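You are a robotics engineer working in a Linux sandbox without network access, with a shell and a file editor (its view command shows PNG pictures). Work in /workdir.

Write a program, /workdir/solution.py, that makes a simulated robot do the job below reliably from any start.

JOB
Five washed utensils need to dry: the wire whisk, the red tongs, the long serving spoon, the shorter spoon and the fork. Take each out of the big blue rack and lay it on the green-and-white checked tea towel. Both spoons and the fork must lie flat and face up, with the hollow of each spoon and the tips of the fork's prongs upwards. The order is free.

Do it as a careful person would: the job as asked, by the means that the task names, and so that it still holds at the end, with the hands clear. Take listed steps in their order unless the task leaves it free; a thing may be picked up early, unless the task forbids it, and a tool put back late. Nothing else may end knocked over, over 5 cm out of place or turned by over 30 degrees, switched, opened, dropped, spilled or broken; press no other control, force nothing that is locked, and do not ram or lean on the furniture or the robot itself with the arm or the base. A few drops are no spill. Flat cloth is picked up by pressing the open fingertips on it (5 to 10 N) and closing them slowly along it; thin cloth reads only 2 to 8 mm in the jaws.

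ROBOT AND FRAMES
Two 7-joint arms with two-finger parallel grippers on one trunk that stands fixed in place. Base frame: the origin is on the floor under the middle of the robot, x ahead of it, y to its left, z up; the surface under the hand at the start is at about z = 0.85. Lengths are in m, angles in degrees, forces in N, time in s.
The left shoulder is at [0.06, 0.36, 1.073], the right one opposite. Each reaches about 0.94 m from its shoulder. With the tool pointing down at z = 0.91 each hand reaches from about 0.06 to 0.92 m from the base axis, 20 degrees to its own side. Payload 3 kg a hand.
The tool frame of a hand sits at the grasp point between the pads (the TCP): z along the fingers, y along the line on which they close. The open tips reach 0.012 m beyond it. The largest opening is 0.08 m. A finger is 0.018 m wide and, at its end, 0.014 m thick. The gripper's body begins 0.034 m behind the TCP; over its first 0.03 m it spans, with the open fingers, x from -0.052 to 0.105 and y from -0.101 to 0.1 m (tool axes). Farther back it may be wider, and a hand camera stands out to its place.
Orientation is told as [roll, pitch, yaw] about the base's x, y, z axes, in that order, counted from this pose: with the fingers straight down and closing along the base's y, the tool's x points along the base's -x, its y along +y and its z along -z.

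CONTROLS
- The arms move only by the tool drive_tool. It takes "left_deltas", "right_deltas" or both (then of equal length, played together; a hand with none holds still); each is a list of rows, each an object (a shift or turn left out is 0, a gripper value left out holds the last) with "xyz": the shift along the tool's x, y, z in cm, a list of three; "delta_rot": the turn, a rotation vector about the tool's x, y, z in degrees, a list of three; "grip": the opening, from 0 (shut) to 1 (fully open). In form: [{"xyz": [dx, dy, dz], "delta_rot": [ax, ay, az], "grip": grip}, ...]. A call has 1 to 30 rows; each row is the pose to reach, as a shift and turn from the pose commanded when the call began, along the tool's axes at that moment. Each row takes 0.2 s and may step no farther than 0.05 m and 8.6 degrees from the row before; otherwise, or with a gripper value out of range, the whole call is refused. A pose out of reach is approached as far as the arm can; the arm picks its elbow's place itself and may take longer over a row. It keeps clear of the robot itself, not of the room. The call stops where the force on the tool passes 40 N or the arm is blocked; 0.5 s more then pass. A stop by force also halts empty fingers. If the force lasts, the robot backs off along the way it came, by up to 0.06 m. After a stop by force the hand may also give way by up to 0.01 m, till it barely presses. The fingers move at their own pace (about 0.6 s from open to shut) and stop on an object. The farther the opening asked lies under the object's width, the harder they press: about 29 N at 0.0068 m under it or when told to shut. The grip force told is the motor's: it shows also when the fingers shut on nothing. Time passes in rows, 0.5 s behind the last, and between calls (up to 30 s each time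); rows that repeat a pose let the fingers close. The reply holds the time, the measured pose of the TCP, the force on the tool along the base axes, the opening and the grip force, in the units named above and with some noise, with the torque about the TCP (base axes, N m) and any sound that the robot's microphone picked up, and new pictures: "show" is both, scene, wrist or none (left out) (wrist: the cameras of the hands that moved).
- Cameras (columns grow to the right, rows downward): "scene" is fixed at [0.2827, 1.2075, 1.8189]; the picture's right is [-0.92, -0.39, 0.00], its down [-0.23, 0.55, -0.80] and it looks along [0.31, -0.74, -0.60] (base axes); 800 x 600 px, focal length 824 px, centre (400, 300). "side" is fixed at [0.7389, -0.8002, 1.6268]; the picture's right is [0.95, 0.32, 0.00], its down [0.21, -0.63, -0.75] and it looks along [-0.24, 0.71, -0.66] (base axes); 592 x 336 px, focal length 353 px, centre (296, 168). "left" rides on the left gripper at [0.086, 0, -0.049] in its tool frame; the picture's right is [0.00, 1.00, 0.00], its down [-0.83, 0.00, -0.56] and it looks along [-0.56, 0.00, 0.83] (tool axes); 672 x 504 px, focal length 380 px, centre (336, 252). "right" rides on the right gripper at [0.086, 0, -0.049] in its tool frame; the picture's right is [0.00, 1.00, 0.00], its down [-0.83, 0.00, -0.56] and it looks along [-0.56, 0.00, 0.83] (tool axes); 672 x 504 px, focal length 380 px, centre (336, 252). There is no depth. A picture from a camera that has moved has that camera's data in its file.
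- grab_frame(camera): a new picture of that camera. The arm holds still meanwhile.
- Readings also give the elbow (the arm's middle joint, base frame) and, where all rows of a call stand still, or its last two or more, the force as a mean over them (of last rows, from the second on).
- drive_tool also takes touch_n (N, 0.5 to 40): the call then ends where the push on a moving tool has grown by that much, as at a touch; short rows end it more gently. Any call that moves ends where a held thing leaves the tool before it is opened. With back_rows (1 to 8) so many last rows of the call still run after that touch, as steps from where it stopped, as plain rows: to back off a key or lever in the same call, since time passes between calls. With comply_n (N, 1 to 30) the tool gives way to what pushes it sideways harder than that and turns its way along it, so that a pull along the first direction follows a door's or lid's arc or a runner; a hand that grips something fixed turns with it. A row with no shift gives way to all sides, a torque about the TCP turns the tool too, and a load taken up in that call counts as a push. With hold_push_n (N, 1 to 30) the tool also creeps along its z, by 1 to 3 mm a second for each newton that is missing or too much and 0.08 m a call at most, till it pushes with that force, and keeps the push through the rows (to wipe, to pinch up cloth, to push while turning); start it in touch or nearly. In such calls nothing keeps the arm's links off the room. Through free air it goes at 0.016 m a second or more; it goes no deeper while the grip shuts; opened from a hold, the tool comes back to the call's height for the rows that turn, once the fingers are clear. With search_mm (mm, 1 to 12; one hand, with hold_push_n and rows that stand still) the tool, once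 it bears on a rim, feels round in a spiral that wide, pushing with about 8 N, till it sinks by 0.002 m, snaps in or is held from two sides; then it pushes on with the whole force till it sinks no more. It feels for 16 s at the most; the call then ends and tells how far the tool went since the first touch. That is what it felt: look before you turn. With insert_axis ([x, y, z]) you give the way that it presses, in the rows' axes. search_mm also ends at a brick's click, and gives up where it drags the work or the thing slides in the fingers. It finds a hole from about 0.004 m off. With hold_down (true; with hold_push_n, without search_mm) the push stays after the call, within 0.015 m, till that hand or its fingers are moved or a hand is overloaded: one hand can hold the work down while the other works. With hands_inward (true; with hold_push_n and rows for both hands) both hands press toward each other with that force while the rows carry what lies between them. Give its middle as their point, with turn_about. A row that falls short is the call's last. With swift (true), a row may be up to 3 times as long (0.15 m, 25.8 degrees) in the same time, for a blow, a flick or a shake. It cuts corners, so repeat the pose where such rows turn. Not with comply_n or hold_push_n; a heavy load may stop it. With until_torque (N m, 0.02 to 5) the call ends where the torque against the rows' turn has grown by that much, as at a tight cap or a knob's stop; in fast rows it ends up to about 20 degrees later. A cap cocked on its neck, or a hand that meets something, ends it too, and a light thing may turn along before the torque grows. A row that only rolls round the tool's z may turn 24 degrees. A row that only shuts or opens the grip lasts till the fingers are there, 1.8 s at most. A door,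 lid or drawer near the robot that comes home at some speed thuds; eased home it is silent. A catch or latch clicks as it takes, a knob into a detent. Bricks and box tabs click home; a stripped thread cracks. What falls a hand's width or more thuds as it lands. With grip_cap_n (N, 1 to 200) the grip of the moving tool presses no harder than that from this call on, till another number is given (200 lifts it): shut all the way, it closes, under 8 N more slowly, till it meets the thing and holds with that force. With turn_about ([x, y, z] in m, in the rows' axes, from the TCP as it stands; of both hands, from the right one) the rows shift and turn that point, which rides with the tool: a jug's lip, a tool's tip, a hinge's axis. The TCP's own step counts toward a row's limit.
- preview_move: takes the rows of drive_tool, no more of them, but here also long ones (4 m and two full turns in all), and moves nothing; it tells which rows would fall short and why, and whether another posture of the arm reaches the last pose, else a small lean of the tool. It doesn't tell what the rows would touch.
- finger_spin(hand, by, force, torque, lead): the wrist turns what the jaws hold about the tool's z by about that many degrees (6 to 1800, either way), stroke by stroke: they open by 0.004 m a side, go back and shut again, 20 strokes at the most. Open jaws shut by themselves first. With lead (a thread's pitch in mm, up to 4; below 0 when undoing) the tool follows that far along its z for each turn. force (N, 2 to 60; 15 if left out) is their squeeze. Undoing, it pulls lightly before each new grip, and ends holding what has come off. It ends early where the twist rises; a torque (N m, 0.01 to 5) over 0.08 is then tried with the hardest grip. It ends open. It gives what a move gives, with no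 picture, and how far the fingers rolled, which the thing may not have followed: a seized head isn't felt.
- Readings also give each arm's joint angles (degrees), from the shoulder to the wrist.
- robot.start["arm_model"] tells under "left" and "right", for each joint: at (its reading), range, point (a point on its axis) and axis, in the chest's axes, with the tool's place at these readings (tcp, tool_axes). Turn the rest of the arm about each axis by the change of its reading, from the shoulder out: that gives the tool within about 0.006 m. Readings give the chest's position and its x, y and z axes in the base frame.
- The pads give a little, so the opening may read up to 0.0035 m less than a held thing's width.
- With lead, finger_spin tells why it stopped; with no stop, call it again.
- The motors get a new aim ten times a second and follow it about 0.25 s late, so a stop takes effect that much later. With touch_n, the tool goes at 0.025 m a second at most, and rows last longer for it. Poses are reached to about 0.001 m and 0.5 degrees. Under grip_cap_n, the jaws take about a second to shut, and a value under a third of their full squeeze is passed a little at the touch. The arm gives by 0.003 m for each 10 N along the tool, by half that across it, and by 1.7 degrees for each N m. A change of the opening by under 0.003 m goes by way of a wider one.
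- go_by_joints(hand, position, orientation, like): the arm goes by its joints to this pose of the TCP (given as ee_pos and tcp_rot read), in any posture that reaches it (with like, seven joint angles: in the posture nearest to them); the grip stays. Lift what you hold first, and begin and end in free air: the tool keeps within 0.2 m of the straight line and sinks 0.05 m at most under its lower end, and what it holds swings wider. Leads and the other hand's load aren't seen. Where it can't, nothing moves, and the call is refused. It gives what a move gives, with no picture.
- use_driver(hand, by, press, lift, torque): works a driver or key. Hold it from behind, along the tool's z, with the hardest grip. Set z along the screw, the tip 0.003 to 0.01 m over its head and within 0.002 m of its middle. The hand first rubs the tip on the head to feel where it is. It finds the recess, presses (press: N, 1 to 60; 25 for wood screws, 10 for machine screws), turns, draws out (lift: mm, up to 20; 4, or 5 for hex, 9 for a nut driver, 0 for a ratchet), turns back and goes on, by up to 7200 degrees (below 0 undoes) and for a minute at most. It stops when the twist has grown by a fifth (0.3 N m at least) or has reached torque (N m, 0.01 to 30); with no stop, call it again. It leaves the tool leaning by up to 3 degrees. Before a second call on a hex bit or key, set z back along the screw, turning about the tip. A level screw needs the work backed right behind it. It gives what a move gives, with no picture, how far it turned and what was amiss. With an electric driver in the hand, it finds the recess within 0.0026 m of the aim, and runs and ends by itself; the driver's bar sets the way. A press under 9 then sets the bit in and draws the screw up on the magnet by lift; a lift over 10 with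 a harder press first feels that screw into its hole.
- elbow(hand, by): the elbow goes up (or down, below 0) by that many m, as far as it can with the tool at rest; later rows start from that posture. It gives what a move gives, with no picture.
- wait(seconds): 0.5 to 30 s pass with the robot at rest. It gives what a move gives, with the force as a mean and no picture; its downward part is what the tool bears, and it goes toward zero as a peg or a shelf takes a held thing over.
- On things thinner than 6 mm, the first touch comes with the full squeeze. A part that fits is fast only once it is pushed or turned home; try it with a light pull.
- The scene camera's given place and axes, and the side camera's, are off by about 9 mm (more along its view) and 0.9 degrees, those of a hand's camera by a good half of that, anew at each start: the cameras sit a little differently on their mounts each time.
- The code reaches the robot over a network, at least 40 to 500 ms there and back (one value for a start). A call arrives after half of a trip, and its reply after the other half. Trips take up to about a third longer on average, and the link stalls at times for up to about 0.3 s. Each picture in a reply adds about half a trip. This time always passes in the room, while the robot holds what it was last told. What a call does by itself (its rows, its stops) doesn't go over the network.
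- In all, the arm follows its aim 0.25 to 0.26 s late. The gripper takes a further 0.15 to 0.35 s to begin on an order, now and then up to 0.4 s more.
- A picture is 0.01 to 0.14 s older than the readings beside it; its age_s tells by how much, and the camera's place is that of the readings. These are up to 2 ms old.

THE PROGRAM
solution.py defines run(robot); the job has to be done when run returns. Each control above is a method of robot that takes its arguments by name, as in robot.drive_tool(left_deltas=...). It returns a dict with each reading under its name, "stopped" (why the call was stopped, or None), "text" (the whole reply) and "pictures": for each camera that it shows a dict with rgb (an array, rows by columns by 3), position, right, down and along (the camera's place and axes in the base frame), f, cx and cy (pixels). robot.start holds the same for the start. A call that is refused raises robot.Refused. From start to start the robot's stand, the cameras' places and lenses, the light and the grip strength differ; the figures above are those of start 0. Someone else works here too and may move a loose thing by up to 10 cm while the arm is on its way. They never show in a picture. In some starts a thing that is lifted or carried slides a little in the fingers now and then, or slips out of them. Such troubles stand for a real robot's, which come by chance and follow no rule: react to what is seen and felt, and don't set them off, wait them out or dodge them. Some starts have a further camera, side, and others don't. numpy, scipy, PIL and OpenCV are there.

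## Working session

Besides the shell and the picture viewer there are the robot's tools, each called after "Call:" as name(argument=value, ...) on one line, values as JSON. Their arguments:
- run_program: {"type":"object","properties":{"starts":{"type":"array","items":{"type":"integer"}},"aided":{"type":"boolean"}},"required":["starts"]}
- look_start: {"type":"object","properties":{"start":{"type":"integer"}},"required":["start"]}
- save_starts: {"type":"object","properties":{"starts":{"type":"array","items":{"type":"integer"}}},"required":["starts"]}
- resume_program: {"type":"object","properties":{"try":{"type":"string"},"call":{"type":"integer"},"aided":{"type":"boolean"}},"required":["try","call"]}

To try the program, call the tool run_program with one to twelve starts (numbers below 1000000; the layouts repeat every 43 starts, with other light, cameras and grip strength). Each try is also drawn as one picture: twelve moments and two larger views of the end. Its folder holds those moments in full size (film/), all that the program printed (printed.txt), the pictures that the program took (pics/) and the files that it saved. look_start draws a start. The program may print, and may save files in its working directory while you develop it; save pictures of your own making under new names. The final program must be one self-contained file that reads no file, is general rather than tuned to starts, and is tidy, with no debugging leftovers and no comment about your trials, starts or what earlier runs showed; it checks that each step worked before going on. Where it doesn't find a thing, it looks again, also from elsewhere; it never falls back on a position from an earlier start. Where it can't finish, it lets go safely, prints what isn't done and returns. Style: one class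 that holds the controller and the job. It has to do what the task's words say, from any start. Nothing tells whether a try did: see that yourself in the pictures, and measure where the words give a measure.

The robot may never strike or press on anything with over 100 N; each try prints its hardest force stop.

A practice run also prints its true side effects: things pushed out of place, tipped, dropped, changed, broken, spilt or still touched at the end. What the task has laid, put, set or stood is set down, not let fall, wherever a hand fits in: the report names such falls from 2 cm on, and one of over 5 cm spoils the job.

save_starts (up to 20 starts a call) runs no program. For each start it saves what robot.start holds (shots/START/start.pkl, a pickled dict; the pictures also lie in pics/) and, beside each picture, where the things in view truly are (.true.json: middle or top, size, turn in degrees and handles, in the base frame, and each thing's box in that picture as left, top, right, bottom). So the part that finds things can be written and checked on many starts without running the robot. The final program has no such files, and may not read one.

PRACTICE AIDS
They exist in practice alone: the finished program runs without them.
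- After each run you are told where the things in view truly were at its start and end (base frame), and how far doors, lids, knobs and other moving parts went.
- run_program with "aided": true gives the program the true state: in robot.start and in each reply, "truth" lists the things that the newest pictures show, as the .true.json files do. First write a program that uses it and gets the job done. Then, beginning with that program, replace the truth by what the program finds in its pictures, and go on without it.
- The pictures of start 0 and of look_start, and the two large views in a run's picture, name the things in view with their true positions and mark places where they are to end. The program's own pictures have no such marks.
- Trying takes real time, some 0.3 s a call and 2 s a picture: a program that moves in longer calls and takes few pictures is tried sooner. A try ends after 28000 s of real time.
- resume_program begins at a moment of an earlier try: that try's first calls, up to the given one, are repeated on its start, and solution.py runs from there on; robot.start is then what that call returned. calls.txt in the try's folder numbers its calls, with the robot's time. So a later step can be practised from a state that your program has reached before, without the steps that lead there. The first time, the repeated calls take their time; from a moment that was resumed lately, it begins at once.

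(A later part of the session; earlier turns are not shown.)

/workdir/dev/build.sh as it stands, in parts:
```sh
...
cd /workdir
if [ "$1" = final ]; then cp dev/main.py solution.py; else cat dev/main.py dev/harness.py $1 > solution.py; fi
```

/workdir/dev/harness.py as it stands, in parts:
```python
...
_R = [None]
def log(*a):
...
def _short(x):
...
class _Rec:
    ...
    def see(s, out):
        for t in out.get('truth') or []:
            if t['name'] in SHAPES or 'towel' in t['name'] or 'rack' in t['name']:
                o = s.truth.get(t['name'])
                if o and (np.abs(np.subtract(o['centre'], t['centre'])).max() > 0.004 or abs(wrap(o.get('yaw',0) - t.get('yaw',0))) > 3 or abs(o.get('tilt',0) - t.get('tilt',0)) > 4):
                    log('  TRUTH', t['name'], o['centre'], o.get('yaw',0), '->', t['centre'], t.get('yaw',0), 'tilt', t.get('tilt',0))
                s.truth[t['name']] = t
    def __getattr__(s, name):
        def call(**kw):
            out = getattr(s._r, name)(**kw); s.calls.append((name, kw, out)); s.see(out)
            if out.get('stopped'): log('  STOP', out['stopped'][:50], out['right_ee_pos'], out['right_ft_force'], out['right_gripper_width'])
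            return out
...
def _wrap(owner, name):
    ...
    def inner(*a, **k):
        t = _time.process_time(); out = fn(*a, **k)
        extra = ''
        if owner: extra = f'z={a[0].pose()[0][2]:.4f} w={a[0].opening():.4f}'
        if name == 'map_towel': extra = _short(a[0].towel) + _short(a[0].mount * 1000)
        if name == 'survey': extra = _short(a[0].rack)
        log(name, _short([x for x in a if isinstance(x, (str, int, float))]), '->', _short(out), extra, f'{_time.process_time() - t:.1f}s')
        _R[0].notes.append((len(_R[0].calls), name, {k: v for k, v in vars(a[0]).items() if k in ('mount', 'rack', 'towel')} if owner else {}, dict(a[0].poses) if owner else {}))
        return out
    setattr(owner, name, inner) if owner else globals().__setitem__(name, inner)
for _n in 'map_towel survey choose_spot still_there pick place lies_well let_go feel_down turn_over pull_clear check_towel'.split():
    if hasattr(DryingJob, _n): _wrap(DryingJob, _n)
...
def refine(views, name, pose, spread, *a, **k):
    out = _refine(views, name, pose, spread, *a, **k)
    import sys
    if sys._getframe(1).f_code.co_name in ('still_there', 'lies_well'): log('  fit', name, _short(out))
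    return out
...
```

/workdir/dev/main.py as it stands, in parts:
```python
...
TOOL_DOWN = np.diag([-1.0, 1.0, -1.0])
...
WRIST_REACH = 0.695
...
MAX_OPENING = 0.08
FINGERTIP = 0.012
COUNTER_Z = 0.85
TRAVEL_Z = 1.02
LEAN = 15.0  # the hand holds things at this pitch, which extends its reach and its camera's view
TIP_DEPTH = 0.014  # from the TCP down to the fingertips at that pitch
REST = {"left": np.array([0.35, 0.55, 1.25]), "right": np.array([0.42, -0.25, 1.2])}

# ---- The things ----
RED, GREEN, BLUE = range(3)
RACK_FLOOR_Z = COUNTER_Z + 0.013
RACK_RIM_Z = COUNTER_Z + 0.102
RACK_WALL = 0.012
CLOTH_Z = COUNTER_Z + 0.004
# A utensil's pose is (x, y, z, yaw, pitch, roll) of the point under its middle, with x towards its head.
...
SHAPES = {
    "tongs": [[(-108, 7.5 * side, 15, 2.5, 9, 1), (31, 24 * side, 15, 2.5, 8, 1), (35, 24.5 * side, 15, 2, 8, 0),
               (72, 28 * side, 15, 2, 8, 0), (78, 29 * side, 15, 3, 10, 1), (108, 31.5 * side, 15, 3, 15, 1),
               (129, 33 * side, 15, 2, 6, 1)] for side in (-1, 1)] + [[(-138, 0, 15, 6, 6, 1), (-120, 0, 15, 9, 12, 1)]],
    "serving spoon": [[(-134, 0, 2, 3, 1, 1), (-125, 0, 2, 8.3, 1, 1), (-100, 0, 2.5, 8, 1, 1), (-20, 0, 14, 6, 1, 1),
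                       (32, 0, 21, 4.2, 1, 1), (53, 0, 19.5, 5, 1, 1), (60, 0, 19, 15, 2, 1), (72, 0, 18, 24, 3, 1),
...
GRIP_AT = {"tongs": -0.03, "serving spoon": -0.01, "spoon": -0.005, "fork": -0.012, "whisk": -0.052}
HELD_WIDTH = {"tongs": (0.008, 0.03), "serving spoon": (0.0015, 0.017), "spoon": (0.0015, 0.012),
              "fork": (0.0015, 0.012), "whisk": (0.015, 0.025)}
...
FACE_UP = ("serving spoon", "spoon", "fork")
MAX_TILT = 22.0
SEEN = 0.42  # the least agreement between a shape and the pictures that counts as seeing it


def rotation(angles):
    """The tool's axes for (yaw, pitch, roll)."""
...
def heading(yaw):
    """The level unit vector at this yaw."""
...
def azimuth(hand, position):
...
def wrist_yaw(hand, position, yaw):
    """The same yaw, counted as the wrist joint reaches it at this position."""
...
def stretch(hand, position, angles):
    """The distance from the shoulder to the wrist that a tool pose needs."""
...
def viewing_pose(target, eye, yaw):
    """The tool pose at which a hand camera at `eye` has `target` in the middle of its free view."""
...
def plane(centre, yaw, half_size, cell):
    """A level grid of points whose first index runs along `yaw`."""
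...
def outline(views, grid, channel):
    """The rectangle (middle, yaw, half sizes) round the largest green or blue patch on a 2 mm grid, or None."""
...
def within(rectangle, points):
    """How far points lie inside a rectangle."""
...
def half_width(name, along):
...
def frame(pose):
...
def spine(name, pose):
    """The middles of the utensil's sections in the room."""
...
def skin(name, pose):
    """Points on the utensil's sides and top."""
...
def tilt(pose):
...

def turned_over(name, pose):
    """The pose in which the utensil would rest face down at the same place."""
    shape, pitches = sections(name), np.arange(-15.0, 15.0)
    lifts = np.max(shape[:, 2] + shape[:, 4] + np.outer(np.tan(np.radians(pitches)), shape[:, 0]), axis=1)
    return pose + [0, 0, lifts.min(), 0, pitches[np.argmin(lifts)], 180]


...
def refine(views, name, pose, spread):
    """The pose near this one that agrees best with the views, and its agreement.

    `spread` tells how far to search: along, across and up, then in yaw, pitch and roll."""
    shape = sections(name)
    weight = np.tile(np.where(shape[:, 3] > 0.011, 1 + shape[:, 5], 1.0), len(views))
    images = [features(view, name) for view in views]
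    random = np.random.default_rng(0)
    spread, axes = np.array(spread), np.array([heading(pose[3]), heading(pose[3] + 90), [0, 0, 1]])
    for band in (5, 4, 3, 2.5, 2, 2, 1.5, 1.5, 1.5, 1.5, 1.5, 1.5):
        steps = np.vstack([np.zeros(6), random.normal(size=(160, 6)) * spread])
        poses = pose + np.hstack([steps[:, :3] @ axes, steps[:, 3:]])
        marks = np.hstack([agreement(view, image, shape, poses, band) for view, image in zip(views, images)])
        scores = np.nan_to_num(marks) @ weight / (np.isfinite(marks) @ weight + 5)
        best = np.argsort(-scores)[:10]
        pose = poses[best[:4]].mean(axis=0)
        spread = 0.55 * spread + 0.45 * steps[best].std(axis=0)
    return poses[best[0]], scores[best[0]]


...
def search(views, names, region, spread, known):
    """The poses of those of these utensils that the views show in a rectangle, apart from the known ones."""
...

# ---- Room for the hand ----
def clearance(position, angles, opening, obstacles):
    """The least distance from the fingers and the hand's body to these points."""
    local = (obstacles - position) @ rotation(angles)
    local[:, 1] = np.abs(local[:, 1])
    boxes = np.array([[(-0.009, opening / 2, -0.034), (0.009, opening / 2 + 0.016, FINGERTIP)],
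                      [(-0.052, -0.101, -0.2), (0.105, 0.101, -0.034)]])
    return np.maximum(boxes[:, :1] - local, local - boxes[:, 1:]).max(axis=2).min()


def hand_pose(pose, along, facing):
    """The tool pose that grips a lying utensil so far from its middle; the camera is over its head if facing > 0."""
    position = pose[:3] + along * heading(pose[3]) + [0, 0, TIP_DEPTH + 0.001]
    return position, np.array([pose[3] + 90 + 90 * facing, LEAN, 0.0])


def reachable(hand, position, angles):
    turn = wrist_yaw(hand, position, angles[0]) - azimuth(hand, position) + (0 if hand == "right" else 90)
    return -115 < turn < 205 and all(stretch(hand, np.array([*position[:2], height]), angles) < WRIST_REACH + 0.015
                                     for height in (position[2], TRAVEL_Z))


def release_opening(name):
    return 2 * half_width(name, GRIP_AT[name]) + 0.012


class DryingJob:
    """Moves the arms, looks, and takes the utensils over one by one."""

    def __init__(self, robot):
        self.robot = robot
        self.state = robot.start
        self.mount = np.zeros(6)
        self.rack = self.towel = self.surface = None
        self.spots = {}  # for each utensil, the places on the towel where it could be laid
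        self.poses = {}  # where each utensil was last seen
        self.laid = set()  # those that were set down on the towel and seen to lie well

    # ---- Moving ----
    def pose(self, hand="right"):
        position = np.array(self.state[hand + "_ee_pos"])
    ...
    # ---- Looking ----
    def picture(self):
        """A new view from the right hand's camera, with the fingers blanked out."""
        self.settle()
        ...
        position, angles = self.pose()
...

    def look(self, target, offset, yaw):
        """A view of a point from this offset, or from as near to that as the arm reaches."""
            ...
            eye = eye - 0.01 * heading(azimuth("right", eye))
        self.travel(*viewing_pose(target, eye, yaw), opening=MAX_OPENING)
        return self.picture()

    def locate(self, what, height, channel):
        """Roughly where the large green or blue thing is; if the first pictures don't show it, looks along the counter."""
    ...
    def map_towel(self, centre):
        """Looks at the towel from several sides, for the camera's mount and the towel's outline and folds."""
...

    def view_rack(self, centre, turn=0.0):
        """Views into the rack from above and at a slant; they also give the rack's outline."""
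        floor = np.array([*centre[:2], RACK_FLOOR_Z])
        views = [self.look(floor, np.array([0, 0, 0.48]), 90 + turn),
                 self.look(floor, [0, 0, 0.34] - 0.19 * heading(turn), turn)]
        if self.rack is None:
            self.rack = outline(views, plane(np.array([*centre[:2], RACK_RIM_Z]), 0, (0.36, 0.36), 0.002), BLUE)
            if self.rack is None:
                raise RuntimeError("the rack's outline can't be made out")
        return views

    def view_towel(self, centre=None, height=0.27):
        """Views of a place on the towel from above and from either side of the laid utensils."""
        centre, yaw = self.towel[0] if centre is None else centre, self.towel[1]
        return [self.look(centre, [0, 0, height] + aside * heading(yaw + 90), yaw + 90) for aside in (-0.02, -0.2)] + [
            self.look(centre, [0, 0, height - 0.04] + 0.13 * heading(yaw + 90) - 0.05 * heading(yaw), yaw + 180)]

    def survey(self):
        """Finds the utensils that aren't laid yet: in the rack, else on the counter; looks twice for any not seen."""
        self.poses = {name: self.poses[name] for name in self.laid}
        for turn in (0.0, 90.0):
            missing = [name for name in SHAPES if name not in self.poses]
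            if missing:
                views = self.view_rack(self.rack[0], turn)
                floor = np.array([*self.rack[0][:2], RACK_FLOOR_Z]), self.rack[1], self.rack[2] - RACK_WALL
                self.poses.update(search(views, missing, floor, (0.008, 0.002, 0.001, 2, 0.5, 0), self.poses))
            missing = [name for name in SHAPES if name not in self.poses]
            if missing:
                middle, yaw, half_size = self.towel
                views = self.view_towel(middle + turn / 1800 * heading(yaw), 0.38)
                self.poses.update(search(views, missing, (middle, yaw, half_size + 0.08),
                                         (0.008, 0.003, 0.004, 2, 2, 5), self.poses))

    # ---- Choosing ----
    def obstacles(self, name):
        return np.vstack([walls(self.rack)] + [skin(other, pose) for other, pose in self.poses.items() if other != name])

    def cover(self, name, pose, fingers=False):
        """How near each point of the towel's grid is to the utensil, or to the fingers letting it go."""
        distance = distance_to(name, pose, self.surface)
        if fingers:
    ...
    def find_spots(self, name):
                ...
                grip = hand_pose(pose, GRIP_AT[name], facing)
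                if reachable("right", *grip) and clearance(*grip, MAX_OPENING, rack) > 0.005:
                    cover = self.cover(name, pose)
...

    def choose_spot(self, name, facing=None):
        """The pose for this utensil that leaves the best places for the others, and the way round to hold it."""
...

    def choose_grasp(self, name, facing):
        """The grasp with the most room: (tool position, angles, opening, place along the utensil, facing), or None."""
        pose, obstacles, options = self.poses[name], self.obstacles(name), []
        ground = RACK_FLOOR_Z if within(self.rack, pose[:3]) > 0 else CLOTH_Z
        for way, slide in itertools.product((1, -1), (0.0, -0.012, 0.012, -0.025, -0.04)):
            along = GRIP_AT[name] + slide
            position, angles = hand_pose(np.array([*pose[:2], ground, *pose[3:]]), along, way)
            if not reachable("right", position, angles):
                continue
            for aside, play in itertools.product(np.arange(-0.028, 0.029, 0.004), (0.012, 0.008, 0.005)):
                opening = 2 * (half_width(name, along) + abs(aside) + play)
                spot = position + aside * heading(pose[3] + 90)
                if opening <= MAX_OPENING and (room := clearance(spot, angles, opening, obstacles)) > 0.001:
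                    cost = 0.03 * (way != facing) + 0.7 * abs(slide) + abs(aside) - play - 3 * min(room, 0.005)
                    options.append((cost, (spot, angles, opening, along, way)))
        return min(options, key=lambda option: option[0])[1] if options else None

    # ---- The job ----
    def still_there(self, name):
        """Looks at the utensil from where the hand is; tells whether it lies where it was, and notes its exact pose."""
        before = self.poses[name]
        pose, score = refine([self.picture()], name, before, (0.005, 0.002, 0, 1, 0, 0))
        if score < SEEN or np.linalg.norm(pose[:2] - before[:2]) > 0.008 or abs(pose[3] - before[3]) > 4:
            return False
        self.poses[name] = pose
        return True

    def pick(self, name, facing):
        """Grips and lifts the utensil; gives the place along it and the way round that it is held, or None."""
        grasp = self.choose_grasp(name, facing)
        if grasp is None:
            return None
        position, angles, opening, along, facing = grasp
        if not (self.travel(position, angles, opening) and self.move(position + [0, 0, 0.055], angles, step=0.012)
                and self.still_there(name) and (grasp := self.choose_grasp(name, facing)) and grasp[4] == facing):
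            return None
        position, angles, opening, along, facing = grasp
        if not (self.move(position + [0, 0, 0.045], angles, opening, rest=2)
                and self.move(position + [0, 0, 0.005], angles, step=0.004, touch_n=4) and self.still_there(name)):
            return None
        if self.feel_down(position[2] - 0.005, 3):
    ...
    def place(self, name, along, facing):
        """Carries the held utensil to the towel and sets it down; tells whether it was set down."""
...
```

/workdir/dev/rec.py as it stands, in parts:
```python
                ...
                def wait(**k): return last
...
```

View /workdir/dev/v.png

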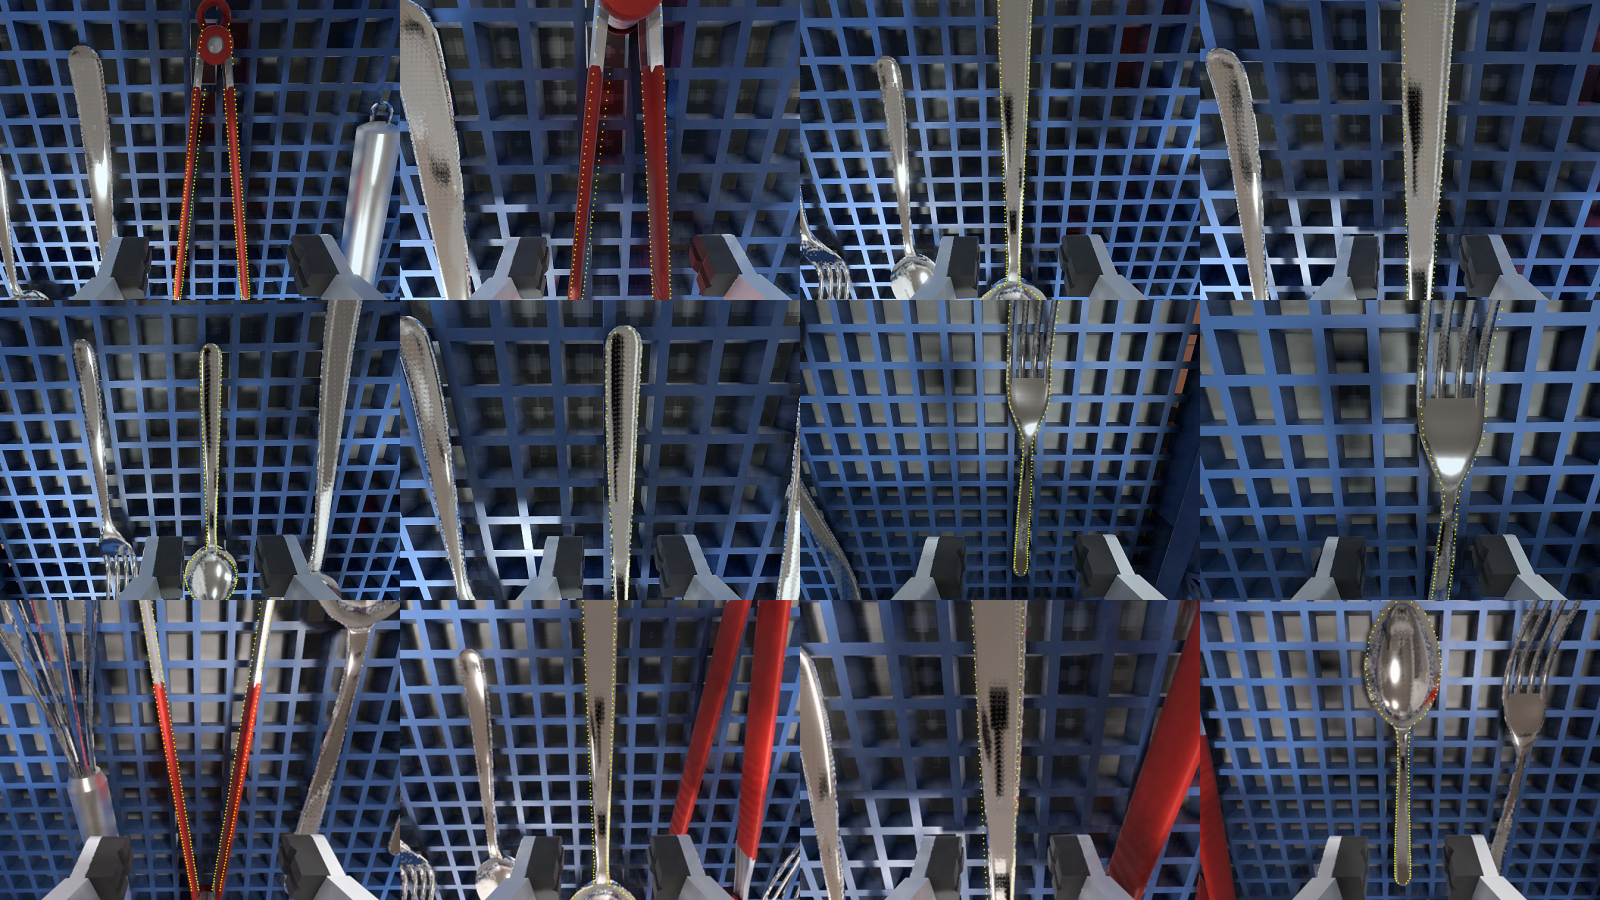

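```bash
cd /workdir; cp dev/main.py dev/main_v1.py; python3 - <<'EOF'
s=open('dev/main.py').read()
s=s.replace('''[[(-108, 7.5 * side, 15, 2.5, 9, 1), (31, 24 * side, 15, 2.5, 8, 1), (35, 24.5 * side, 15, 2, 8, 0),
               (72, 28 * side, 15, 2, 8, 0), (78, 29 * side, 15, 3, 10, 1), (108, 31.5 * side, 15, 3, 15, 1),
               (129, 33 * side, 15, 2, 6, 1)] for side in (-1, 1)] + [[(-138, 0, 15, 6, 6, 1), (-120, 0, 15, 9, 12, 1)]],''',
'''[[(-108, 9 * side, 15, 2.5, 10, 1), (31, 24 * side, 15, 2.5, 9, 1), (35, 24.5 * side, 15, 2, 8, -1),
               (72, 28 * side, 15, 2, 8, -1), (78, 29 * side, 15, 3, 10, 1), (108, 31.5 * side, 15, 3, 15, 1),
               (129, 33 * side, 15, 2, 6, 1)] for side in (-1, 1)] + [[(-138, 0, 15, 6, 6, 1), (-120, 0, 15, 9, 12, 1)]],''')
s=s.replace('"tongs": (0.008, 0.03)','"tongs": (0.008, 0.022)')
s=s.replace('''REST = {"left": np.array([0.35, 0.55, 1.25]), "right": np.array([0.42, -0.25, 1.2])}
''','''REST = {"left": np.array([0.35, 0.55, 1.25]), "right": np.array([0.42, -0.4, 1.2])}
MEETING = np.array([0.45, 0.0, 1.1])  # where one hand passes a thing to the other
''')
a=s.index('# ---- Room for the hand ----')
s=s[:a]+'''# ---- Room for the hand ----
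def clearance(position, angles, opening, obstacles):
    """The least distance to these points from the hand's body and, given an opening, from its jaws."""
    local = (obstacles - position) @ rotation(angles)
    boxes = [[(-0.052, -0.101, -0.2), (0.105, 0.101, -0.034)]]
    if opening is not None:
        boxes.append([(-0.009, -opening / 2 - 0.016, -0.034), (0.009, opening / 2 + 0.016, FINGERTIP)])
    return min(np.maximum(low - local, local - high).max(axis=1).min() for low, high in np.array(boxes))


def tip_depth(pitch):
    """From the TCP down to the lowest edge of the fingertips."""
    return FINGERTIP * np.cos(np.radians(pitch)) + 0.009 * np.sin(np.radians(abs(pitch)))


def hand_pose(pose, along, facing):
    """The tool pose that grips a lying utensil so far from its middle; the camera is over its head if facing > 0."""
    position = pose[:3] + along * heading(pose[3]) + [0, 0, tip_depth(LEAN) + 0.001]
    return position, np.array([pose[3] + 90 + 90 * facing, LEAN, 0.0])


def reachable(position, angles):
    """Whether the right hand reaches this pose and the way up from it."""
    wrist = position - 0.207 * rotation(angles)[:, 2]
    return (-115 < wrist_yaw("right", wrist, angles[0]) - azimuth("right", wrist) < 205
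            and all(stretch("right", np.array([*position[:2], height]), angles) < WRIST_REACH + 0.015
                    for height in (position[2], TRAVEL_Z)))


def release_opening(name):
    return 2 * half_width(name, GRIP_AT[name]) + 0.012


class DryingJob:
    """Moves the arms, looks, and takes the utensils over one by one."""

    def __init__(self, robot):
        self.robot = robot
        self.state = robot.start
        self.aim = {hand: self.pose(hand) for hand in REST}  # the pose that each hand was last told
        self.mount = np.zeros(6)
        self.rack = self.towel = self.surface = None
        self.spots = {}  # for each utensil, the places on the towel where it could be laid
        self.poses = {}  # where each utensil was last seen
        self.laid = set()  # those that were set down on the towel and seen to lie there
        self.origin = None  # the tool pose at which the held utensil was gripped

    # ---- Moving ----
    def pose(self, hand="right"):
        position = np.array(self.state[hand + "_ee_pos"])
        roll, pitch, yaw = self.state[hand + "_tcp_rot"]
        return position, np.array([wrist_yaw(hand, position, yaw), pitch, roll])

    def opening(self, hand="right"):
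        return self.state[hand + "_gripper_width"]

    def holds(self, name, hand="right"):
        return HELD_WIDTH[name][0] < self.opening(hand) < HELD_WIDTH[name][1]

    def settle(self):
        """Lets the arms come to rest, and goes on from where they are."""
        self.state = self.robot.wait(seconds=0.5)
        self.aim = {hand: self.pose(hand) for hand in REST}

    def move(self, position, angles=None, opening=None, step=0.045, hand="right", **options):
        """Drives the tool straight to a pose; tells whether it got there without a stop."""
        start, start_angles = self.aim[hand]
        position = np.asarray(position, float)
        angles = start_angles if angles is None else np.array([wrist_yaw(hand, position, angles[0]), *angles[1:]])
        count = int(max(np.linalg.norm(position - start) / step, np.abs(angles - start_angles).sum() / 8.4)) + 1
        for shares in np.array_split(np.arange(1, count + 1) / count, (count - 1) // 30 + 1):
            origin, axes = self.aim[hand][0], rotation(self.aim[hand][1])
            path = [(start + share * (position - start), start_angles + share * (angles - start_angles)) for share in shares]
            rows = [{"xyz": (100 * (point - origin) @ axes).tolist(),
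                     "delta_rot": Rotation.from_matrix(axes.T @ rotation(turn)).as_rotvec(degrees=True).tolist()}
                    for point, turn in path]
            if opening is not None:
                rows[0]["grip"] = min(opening / MAX_OPENING, 1.0)
            self.state = self.robot.drive_tool(**{hand + "_deltas": rows}, **options)
            self.aim[hand] = path[-1]
            stopped = self.state["stopped"]
            if stopped or self.miss(hand, *path[-1]) > 0.012:
                self.settle()
                if stopped or self.miss(hand, *path[-1]) > 0.008:
                    return False
        return True

    def miss(self, hand, position, angles):
        """How far the tool is from a pose, with ten degrees counted like 17 mm."""
        here, turned = self.pose(hand)
        return np.linalg.norm(here - position) + 0.1 * Rotation.from_matrix(rotation(turned).T @ rotation(angles)).magnitude()

    def move_to_height(self, height, hand="right", **options):
        return self.move([*self.aim[hand][0][:2], height], hand=hand, **options)

    def rise(self, hand="right"):
        """Lifts the hand above the rack's rim; a lost load stops the arm once, so it tries twice."""
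        return any(self.aim[hand][0][2] > TRAVEL_Z - 0.01 or self.move_to_height(TRAVEL_Z, hand, step=0.03) for _ in range(2))

    def travel(self, position, angles, opening=None, hand="right"):
        """Goes to a pose, or to above it if it is lower than the way over the rack's rim."""
        return self.rise(hand) and self.move([*position[:2], max(position[2], TRAVEL_Z)], angles, opening, hand=hand)

    def set_fingers(self, opening, hand="right"):
        for _ in range(2):
            self.state = self.robot.drive_tool(**{hand + "_deltas": [{"grip": min(opening / MAX_OPENING, 1.0)}] * 2})
            if not self.state["stopped"]:
                return
            self.settle()

    def feel_down(self, lowest, force, hand="right"):
        """Lowers the tool slowly till it touches something; tells whether it did."""
        return not self.move_to_height(lowest, hand, step=0.001, touch_n=force)

    def release(self, opening, hand="right"):
        """Opens the fingers little by little and draws them up and away."""
        for width in np.arange(opening, self.opening(hand) + 0.003, -0.012)[::-1]:
            self.set_fingers(width, hand)
        self.move_to_height(self.aim[hand][0][2] + 0.025, hand, step=0.008)
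        self.rise(hand)

    def let_go(self):
        """Puts back whatever a hand still holds, and raises the hands."""
        for hand in REST:
            if self.state[hand + "_grip_force"] > 3 and self.opening(hand) > 0.0015:
                if hand == "right" and self.aim[hand][0][2] > RACK_RIM_Z:
                    self.travel(*self.origin)
                elif hand == "left":
                    self.travel(self.towel[0], (self.towel[1] + 180, LEAN, 0), hand=hand)
                self.move_to_height(COUNTER_Z, hand, step=0.003, touch_n=3)
                self.release(self.opening(hand) + 0.025, hand)
            self.rise(hand)

    def park(self, hand):
        if np.linalg.norm(self.aim[hand][0] - REST[hand]) > 0.02:
            self.travel(REST[hand], (0, 0, 0), MAX_OPENING, hand)

    # ---- Looking ----
'''+s[s.index('    def picture(self):'):s.index('    def view_rack(')]+'''    def view_rack(self, centre, turn=0.0):
        """Views into the rack from above and at a slant; they also give the rack's outline."""
        floor = np.array([*centre[:2], RACK_FLOOR_Z])
        views = [self.look(floor, [0, 0, 0.34] - 0.19 * heading(turn), turn),
                 self.look(floor, np.array([0, 0, 0.48]), 90 + turn)][::-1]
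        rack = outline(views, plane(np.array([*centre[:2], RACK_RIM_Z]), 0, (0.36, 0.36), 0.002), BLUE)
        if rack is not None and np.abs(rack[2] - RACK_HALF_SIZE).max() < 0.012:
            self.rack = rack[0], rack[1], np.full(2, RACK_HALF_SIZE)
        return views

    def view_towel(self, ahead=0.0):
        """Views of the towel from above and from either side of the laid utensils."""
        centre, yaw, _ = self.towel
        stations = ((0.0, 0.0, 0.0, 0.38, 180), (-0.06, -0.03, 0.16, 0.24, 180),
                    (0.1, -0.03, -0.06, 0.22, 90), (-0.08, 0.0, -0.24, 0.22, 90))
        return [self.look(centre + aim * heading(yaw + 90),
                          (forward + ahead) * heading(yaw) + (aside - aim) * heading(yaw + 90) + [0, 0, up], yaw + turn)
                for aim, forward, aside, up, turn in stations]

    def find_rack(self, centre):
        """Outlines the rack, and finds the utensils in it."""
        for turn in (0.0, 90.0, -90.0):
            views = self.view_rack(centre, turn)
            if self.rack is not None:
                return self.search_rack(views)
            rough = outline(views, plane(centre, 0, (0.45, 0.45), 0.002), BLUE)
            centre = centre if rough is None else rough[0]
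        raise RuntimeError("the rack's outline can't be made out")

    def missing(self):
        return [name for name in SHAPES if name not in self.poses]

    def search_rack(self, views):
        floor = np.array([*self.rack[0][:2], RACK_FLOOR_Z]), self.rack[1], self.rack[2] - RACK_WALL
        self.poses.update(search(views, self.missing(), floor, (0.008, 0.002, 0.001, 2, 0.5, 0), self.poses))

    def survey(self):
        """Finds all utensils whose place isn't known: in the rack, else on the counter, and then from elsewhere."""
        for turn, ahead in ((0.0, 0.0), (90.0, -0.06)):
            if self.missing():
                self.poses = {name: pose for name, pose in self.poses.items() if within(self.rack, pose[:3]) < 0}
                self.search_rack(self.view_rack(self.rack[0], turn))
            if self.missing():
                self.poses.update(search(self.view_towel(ahead), self.missing(), (*self.towel[:2], self.towel[2] + 0.08),
                                         (0.008, 0.003, 0.004, 2, 2, 5), self.poses))

    def still_there(self, name, view):
        """Tells whether the view shows the utensil where it was, and notes its exact pose; else forgets its place."""
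        before = self.poses.pop(name)
        pose, score = refine([view], name, before, (0.02, 0.002, 0, 1, 0, 0))
        along, aside = (abs((pose - before)[:3] @ heading(before[3] + turn)) for turn in (0, 90))
        if score > SEEN and along < 0.015 and aside < 0.006 and abs(pose[3] - before[3]) < 4:
            self.poses[name] = pose
        return name in self.poses

    def check_rack(self):
        """Looks whether the utensils in the rack still lie where they were."""
        inside = [name for name, pose in self.poses.items() if within(self.rack, pose[:3]) > 0]
        if inside and not self.missing():
            view = self.look(np.array([*self.rack[0][:2], RACK_FLOOR_Z]), np.array([-0.12, 0, 0.36]), 0.0)
            for name in inside:
                self.still_there(name, view)

    def check_laid(self, names, views, spread):
        """Keeps as laid those that the views show on the towel, flat and face up if they have to be."""
        for name in names:
            before = self.poses.pop(name)
            starts = [before] + ([turned_over(name, before)] if name in FACE_UP and len(views) > 1 else [])
            pose, score = max((refine(views, name, start, spread) for start in starts), key=lambda fit: fit[1])
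            if score > SEEN:
                self.poses[name] = pose
            if (score <= SEEN or np.mean(within(self.towel, spine(name, pose)) > 0) < 0.8
                    or name in FACE_UP and tilt(pose) > MAX_TILT):
                self.laid.discard(name)

    # ---- Choosing ----
    def ground(self, pose):
        return RACK_FLOOR_Z if within(self.rack, pose[:3]) > 0 else CLOTH_Z

'''+s[s.index('    def obstacles('):s.index('    def choose_grasp(')].replace('reachable("right", *grip)','reachable(*grip)')+'''    def choose_grasp(self, name, facing):
        """The grasp with the most room: (tool position, angles, opening, place along the utensil, facing), or None."""
        pose, obstacles, options = self.poses[name], self.obstacles(name), []
        best = GRIP_AT[name] - HANDOVER_GAP * is_face_down(name, pose)
        for way, slide in itertools.product((1, -1), (0.0, -0.012, 0.012, -0.025, -0.04)):
            position, angles = hand_pose(np.array([*pose[:2], self.ground(pose), *pose[3:]]), best + slide, way)
            if not reachable(position, angles):
                continue
            for aside, play in itertools.product(np.arange(-0.028, 0.029, 0.004), (0.012, 0.008, 0.005)):
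                opening = 2 * (half_width(name, best + slide) + abs(aside) + play)
                spot = position + aside * heading(pose[3] + 90)
                if opening <= MAX_OPENING and (room := clearance(spot, angles, opening, obstacles)) > 0.002:
                    cost = 0.03 * (way != facing) + 0.7 * abs(slide) + abs(aside) - play - 3 * min(room, 0.006)
                    options.append((cost, (spot, angles, opening, best + slide, way)))
        return min(options, key=lambda option: option[0])[1] if options else None

    def choose_pull(self, name):
        """The tool pose from which the shut fingers can draw the utensil away from the rack's wall, and how far."""
        pose, obstacles, options = self.poses[name], self.obstacles(name), []
        (middle, yaw, _), ground, own = self.rack, self.ground(pose), skin(name, pose)
        outward = max((yaw + turn for turn in (0, 90, 180, 270)), key=lambda way: (pose[:3] - middle) @ heading(way))
        to_wall = outward + 180 * (within(self.rack, pose[:3]) < 0)
        for pitch, slide, behind in itertools.product((-10, -18, -25), (0.0, -0.02, 0.02, -0.045, -0.07),
                                                      (0.016, 0.01, 0.0)):
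            along = GRIP_AT[name] + slide
            reach = behind + half_width(name, along) if behind else 0.003
            position = np.array([*pose[:2], ground + tip_depth(pitch) + 0.001]) + along * heading(pose[3])
            position, angles = position + reach * heading(to_wall), np.array([to_wall, pitch, 0.0])
            way = max(0.125 - abs(within(self.rack, position) - RACK_WALL / 2), 0.03) + reach
            if (reachable(position, angles) and clearance(position, angles, None, own) > 0.002
                    and all(clearance(position - share * way * heading(to_wall), angles, 0.0, obstacles) > 0.001
                            for share in (0.0, 0.3, 0.6))):
                options.append((0.2 * abs(slide) - 2 * behind - 0.0003 * pitch, (position, angles, way)))
        return min(options, key=lambda option: option[0])[1] if options else None

    # ---- The job ----
    def pull_clear(self, name, position, angles, way):
        """Sets the shut fingers behind or on a utensil that lies too near a wall, and draws it away."""
        del self.poses[name]
        if not (self.travel(position, angles, 0.0) and self.move_to_height(position[2] + 0.09)):
            return
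        self.settle()
        if self.move(position + [0, 0, 0.004], angles, step=0.003, touch_n=2.5):
            self.feel_down(position[2] - 0.004, 2.5)
        if self.aim["right"][0][2] < position[2] + 0.002:
            self.move_to_height(self.aim["right"][0][2] + 0.002)
            self.move(self.aim["right"][0] - way * heading(angles[0]), step=0.005, touch_n=5)
        elif self.aim["right"][0][2] < position[2] + 0.032:
            self.move(self.aim["right"][0] - 0.03 * heading(angles[0]), step=0.003, hold_push_n=2.5)
            self.settle()

    def pick(self, name, facing):
        """Grips the utensil and lifts it a little; gives the place along it and the way round that it is held."""
        position, angles, _, _, facing = self.choose_grasp(name, facing)
        if not (self.travel(position, angles, MAX_OPENING) and self.move(position + [0, 0, 0.07], angles, step=0.02)
                and self.still_there(name, self.picture())):
            return None
        grasp = self.choose_grasp(name, facing)
        if grasp is None or grasp[4] != facing:
            return None
        position, angles, opening, along, _ = grasp
        if not (self.move(position + [0, 0, 0.06], angles, opening, step=0.003)
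                and self.move(position + [0, 0, 0.005], angles, step=0.005, touch_n=4)):
            return None
        if self.feel_down(position[2] - 0.006, 2.5):
            self.move_to_height(self.aim["right"][0][2] + (0.0015 if within(self.rack, position) > 0 else 0.003))
        self.origin = self.aim["right"]
        self.set_fingers(0.0)
        if self.holds(name) and self.move_to_height(position[2] + 0.02, step=0.005) and self.holds(name):
            return along, facing
        return None

    def turn_over(self, name, along, facing):
        """Passes the face-down utensil to the left hand, which takes it from its other side."""
        pose, (gripped, gripped_angles) = self.poses[name], self.origin
        in_hand = rotation(gripped_angles).T @ frame(np.array([*pose[:5], 180.0]))
        offset = (pose[:3] - gripped) @ rotation(gripped_angles) * [1, 0, 1]
        giving = np.array([180.0 - LEAN, 0.0, -90.0])
        grip, grip_angles = hand_pose(np.array([0, 0, -0.003, 0, 0, 0]), along + HANDOVER_GAP, facing)
        position = MEETING + rotation(giving) @ (offset + in_hand @ grip)
        axes = rotation(giving) @ in_hand @ rotation(grip_angles)
        taking = Rotation.from_matrix(axes @ TOOL_DOWN).as_euler("ZYX", degrees=True)
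        if not (self.move(MEETING + [0, -0.05, 0]) and self.move(MEETING, giving) and self.holds(name)
                and self.move(position - 0.12 * axes[:, 2] + [0, 0, 0.05], (180, 0, 0), 0.04, hand="left")
                and self.move(position - 0.05 * axes[:, 2], taking, hand="left")):
            return False
        self.settle()
        if self.move(MEETING, giving) and self.move(position, taking, step=0.004, hand="left", touch_n=4):
            self.set_fingers(0.0, "left")
        giver, way = ("right", rotation(giving)[:, 2]) if self.holds(name, "left") else ("left", axes[:, 2])
        self.set_fingers(0.04, giver)
        self.move(self.aim[giver][0] - 0.08 * way, step=0.015, hand=giver)
        self.park(giver)
        return self.holds(name, "left")

    def set_down(self, name, along, facing, hand):
        """Carries the held utensil to its place on the towel and lets it go there; tells whether that worked."""
        _, pose = self.choose_spot(name, facing)
        position, angles = hand_pose(pose, along, facing)
        if not (self.travel(position, angles, hand=hand) and self.holds(name, hand)
                and self.move(position + [0, 0, 0.04], angles, step=0.02, hand=hand) and self.holds(name, hand)):
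            return False
        self.settle()
        self.move(position + [0, 0, 0.006], angles, step=0.005, hand=hand, touch_n=3)
        for force in (2.5, 5, 9):
            touched = self.feel_down(position[2] - 0.01, force, hand)
            if not touched or self.aim[hand][0][2] < position[2] + 0.008:
                break
        if not (touched and self.holds(name, hand)):
            return False
        self.move_to_height(self.aim[hand][0][2] + 0.001, hand)
        self.release(release_opening(name), hand)
        self.poses[name] = pose
        return True

    def transfer(self, name, facing):
        """Takes one utensil to the towel and looks at the result."""
        hold, hand = self.pick(name, facing), "right"
        done = hold and self.travel(self.rack[0], (self.towel[1] + 180, LEAN, 0)) and self.holds(name)
        if done and is_face_down(name, self.poses[name]):
            done = self.turn_over(name, *hold)
            hold, hand = (hold[0] + HANDOVER_GAP, hold[1]), "left"
        done = done and self.set_down(name, *hold, hand)
        self.let_go()
        self.park("left")
        if done:
            self.laid.add(name)
            view = self.look(self.poses[name][:3], np.array([0, 0, 0.3]), self.towel[1] + 180)
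            self.check_laid([name], [view], (0.008, 0.005, 0, 2, 0, 0))
        else:
            self.poses.pop(name, None)

    def next_step(self, tries):
        """Moves the first utensil that can be gripped, else makes room round one; tells whether there was one."""
        waiting = sorted((name for name in SHAPES if name in self.poses and name not in self.laid and tries[name] < MAX_TRIES),
                         key=lambda name: tries[name] // 2)
        for name in waiting:
            if self.choose_grasp(name, 1):
                tries[name] += 1
                self.transfer(name, self.choose_spot(name)[0])
                return True
        for name in waiting:
            if pull := self.choose_pull(name):
                tries[name] += 1
                self.pull_clear(name, *pull)
                return True
        return False

    def work(self):
        self.park("left")
        rack = self.locate("rack", RACK_RIM_Z, BLUE)
        self.map_towel(self.locate("towel", CLOTH_Z, GREEN))
        self.find_rack(rack)
        tries = dict.fromkeys(SHAPES, 0)
        for _ in range(3):
            self.survey()
            while self.next_step(tries):
                self.check_rack()
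                self.survey()
            self.check_laid(sorted(self.laid), self.view_towel(), (0.005, 0.003, 0.003, 2, 2, 8))
            if len(self.laid) == len(SHAPES):
                return

    def run(self):
        try:
            self.work()
        except (RuntimeError, self.robot.Refused) as trouble:
            print("Stopped early:", trouble)
        self.let_go()
        self.park("right")
        left = [name for name in SHAPES if name not in self.laid]
        print("Not laid on the towel: " + ", ".join(left) if left else "All five utensils lie on the towel.")


def run(robot):
    DryingJob(robot).run()
'''
s=s.replace('''TIP_DEPTH = 0.014  # from the TCP down to the fingertips at that pitch
''','')
s=s.replace('RACK_WALL = 0.012\n','RACK_HALF_SIZE = 0.25\nRACK_WALL = 0.012\n')
s=s.replace('MAX_TILT = 22.0\n','MAX_TILT = 22.0\nMAX_TRIES = 7\nHANDOVER_GAP = 0.033  # along a handle, between the two hands\' grips\n')
s=s.replace('''def turned_over(name''','''def is_face_down(name, pose):
    return name in FACE_UP and tilt(pose) > 90


def turned_over(name''')
s=s.replace("weight = np.tile(np.where(shape[:, 3] > 0.011, 1 + shape[:, 5], 1.0), len(views))","weight = np.tile(np.where(shape[:, 3] > 0.011, 1 + shape[:, 5], 1.0), len(views))")
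s=s.replace('''        self.travel(*viewing_pose(target, eye, yaw), opening=MAX_OPENING)
''','''        self.travel(*viewing_pose(target, eye, yaw), MAX_OPENING)
''')
open('dev/main.py','w').write(s)
h=open('dev/harness.py').read()
h=h.replace("'map_towel survey choose_spot still_there pick place lies_well let_go feel_down turn_over pull_clear check_towel'","'map_towel find_rack choose_spot still_there pick set_down check_laid turn_over pull_clear choose_pull'")
h=h.replace("if name == 'survey': extra = _short(a[0].rack)","if name == 'find_rack': extra = _short(a[0].rack)\n        if name == 'check_laid': extra = str(sorted(a[0].laid))")
h=h.replace("in ('still_there', 'lies_well'): log('  fit', name, _short(out))","in ('still_there', 'check_laid') or sys._getframe(2).f_code.co_name == 'check_laid':\n        t = _R[0].truth.get(name)\n        log('  fit', name, _short(out), *(['true', t['centre'], t['yaw'], t['tilt']] if t else []))")
h=h.replace("if o and (np.abs","held = out.get('right_grip_force', 9) > 3 and out.get('right_gripper_width', 1) > 0.002 and out.get('right_ee_pos') and np.linalg.norm(np.subtract(out['right_ee_pos'], t['centre'])) < 0.08\n                if o and not (held and abs(o.get('tilt', 0) - t.get('tilt', 0)) < 4) and (np.abs")
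h=h.replace("if out.get('stopped'): log('  STOP', out['stopped'][:50]","if out.get('stopped'): log('  STOP', out['stopped'].split(': ')[-1][:36]")
open('dev/harness.py','w').write(h)
EOF
cat > dev/t11.py <<'EOF'
import sys,time; sys.path.insert(0,'dev')
from rec import *; from main import *
np.set_printoptions(precision=3,suppress=True,linewidth=200)
for n in FACE_UP:
    p=turned_over(n,np.zeros(6)); sp=spine(n,p); print(n,p,(np.interp([-0.12,-0.09,-0.06,-0.045,-0.03,0,0.03,0.06,0.09],sp[:,0],sp[:,2])*1000).round())
V,info=views('runs/010_start4')
class R: start=V[0]['state']
j=DryingJob(R); j.rack=(np.array([0.49,-0.5,0.952]),0.0,np.full(2,0.25))
for n,sg in (('whisk',1),('fork',-1),('spoon',-1),('tongs',1),('serving spoon',1)):
  for d in (0.08,0.07,0.06,0.05,0.04,0.03):
    j.poses={n:np.array([0.49+sg*(0.238-d),-0.48,0.863,-90,0,0])}
    g=j.choose_grasp(n,1); p=None if g else j.choose_pull(n)
    print(n,d,'grasp' if g else p and (p[0]-j.poses[n][:3],p[1],round(p[2],3)))
EOF
python3 dev/t11.py; python3 dev/t10.py runs/010_start4 runs/010_start3 | grep tongs
```

```text
serving spoon [  0.      0.      0.019   0.     -6.    180.   ] [ 4.  5.  4.  4.  3.  2.  1.  6. 11.]
spoon [  0.      0.      0.016   0.     -7.    180.   ] [ 2.  2.  5.  4.  3.  2.  3. 10. 15.]
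fork [  0.      0.      0.012   0.     -5.    180.   ] [ 2.  2.  3.  2.  2.  2.  7. 16.  6.]
whisk 0.08 grasp
whisk 0.07 (array([0.026, 0.052, 0.015]), array([  0., -18.,   0.]), np.float64(0.102))
whisk 0.06 (array([0.026, 0.072, 0.016]), array([  0., -25.,   0.]), np.float64(0.112))
whisk 0.05 (array([0.003, 0.052, 0.014]), array([  0., -10.,   0.]), np.float64(0.075))
whisk 0.04 (array([0.003, 0.052, 0.016]), array([  0., -25.,   0.]), np.float64(0.085))
whisk 0.03 None
fork 0.08 grasp
fork 0.07 (array([-0.019,  0.012,  0.014]), array([180., -10.,   0.]), np.float64(0.088))
fork 0.06 (array([-0.019,  0.012,  0.015]), array([180., -18.,   0.]), np.float64(0.098))
fork 0.05 (array([-0.013,  0.012,  0.016]), array([180., -25.,   0.]), np.float64(0.096))
fork 0.04 (array([-0.003,  0.012,  0.016]), array([180., -25.,   0.]), np.float64(0.085))
fork 0.03 None
spoon 0.08 grasp
spoon 0.07 (array([-0.02 ,  0.005,  0.014]), array([180., -10.,   0.]), np.float64(0.088))
spoon 0.06 (array([-0.02 ,  0.005,  0.015]), array([180., -18.,   0.]), np.float64(0.098))
spoon 0.05 (array([-0.014,  0.005,  0.016]), array([180., -25.,   0.]), np.float64(0.096))
spoon 0.04 (array([-0.003,  0.005,  0.016]), array([180., -25.,   0.]), np.float64(0.085))
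spoon 0.03 None
tongs 0.08 (array([0.036, 0.03 , 0.015]), array([  0., -18.,   0.]), np.float64(0.111))
tongs 0.07 (array([0.034, 0.05 , 0.016]), array([  0., -25.,   0.]), np.float64(0.117))
tongs 0.06 (array([0.025, 0.075, 0.016]), array([  0., -25.,   0.]), np.float64(0.109))
tongs 0.05 (array([0.003, 0.03 , 0.014]), array([  0., -10.,   0.]), np.float64(0.075))
tongs 0.04 (array([0.003, 0.03 , 0.016]), array([  0., -25.,   0.]), np.float64(0.085))
tongs 0.03 None
serving spoon 0.08 grasp
serving spoon 0.07 (array([0.022, 0.01 , 0.014]), array([  0., -10.,   0.]), np.float64(0.092))
serving spoon 0.06 (array([0.022, 0.01 , 0.015]), array([  0., -18.,   0.]), np.float64(0.102))
serving spoon 0.05 (array([0.016, 0.01 , 0.016]), array([  0., -25.,   0.]), np.float64(0.1))
serving spoon 0.04 (array([0.003, 0.01 , 0.016]), array([  0., -25.,   0.]), np.float64(0.085))
serving spoon 0.03 None
35 tongs 0.93 -90 [0.42 0.45 0.46 0.58 1.   0.76 0.6  0.65 0.58]
39 tongs 0.88 -90 [0.47 0.52 0.42 0.61 0.8  0.58 0.44 0.47 0.45]
35 tongs 0.93 90 [0.38 0.41 0.4  0.53 0.73 0.57 0.42 0.46 0.47]
220 tongs 0.88 87 [0.25 0.55 0.72 0.72 0.77 0.72 0.66 0.44 0.51]
```

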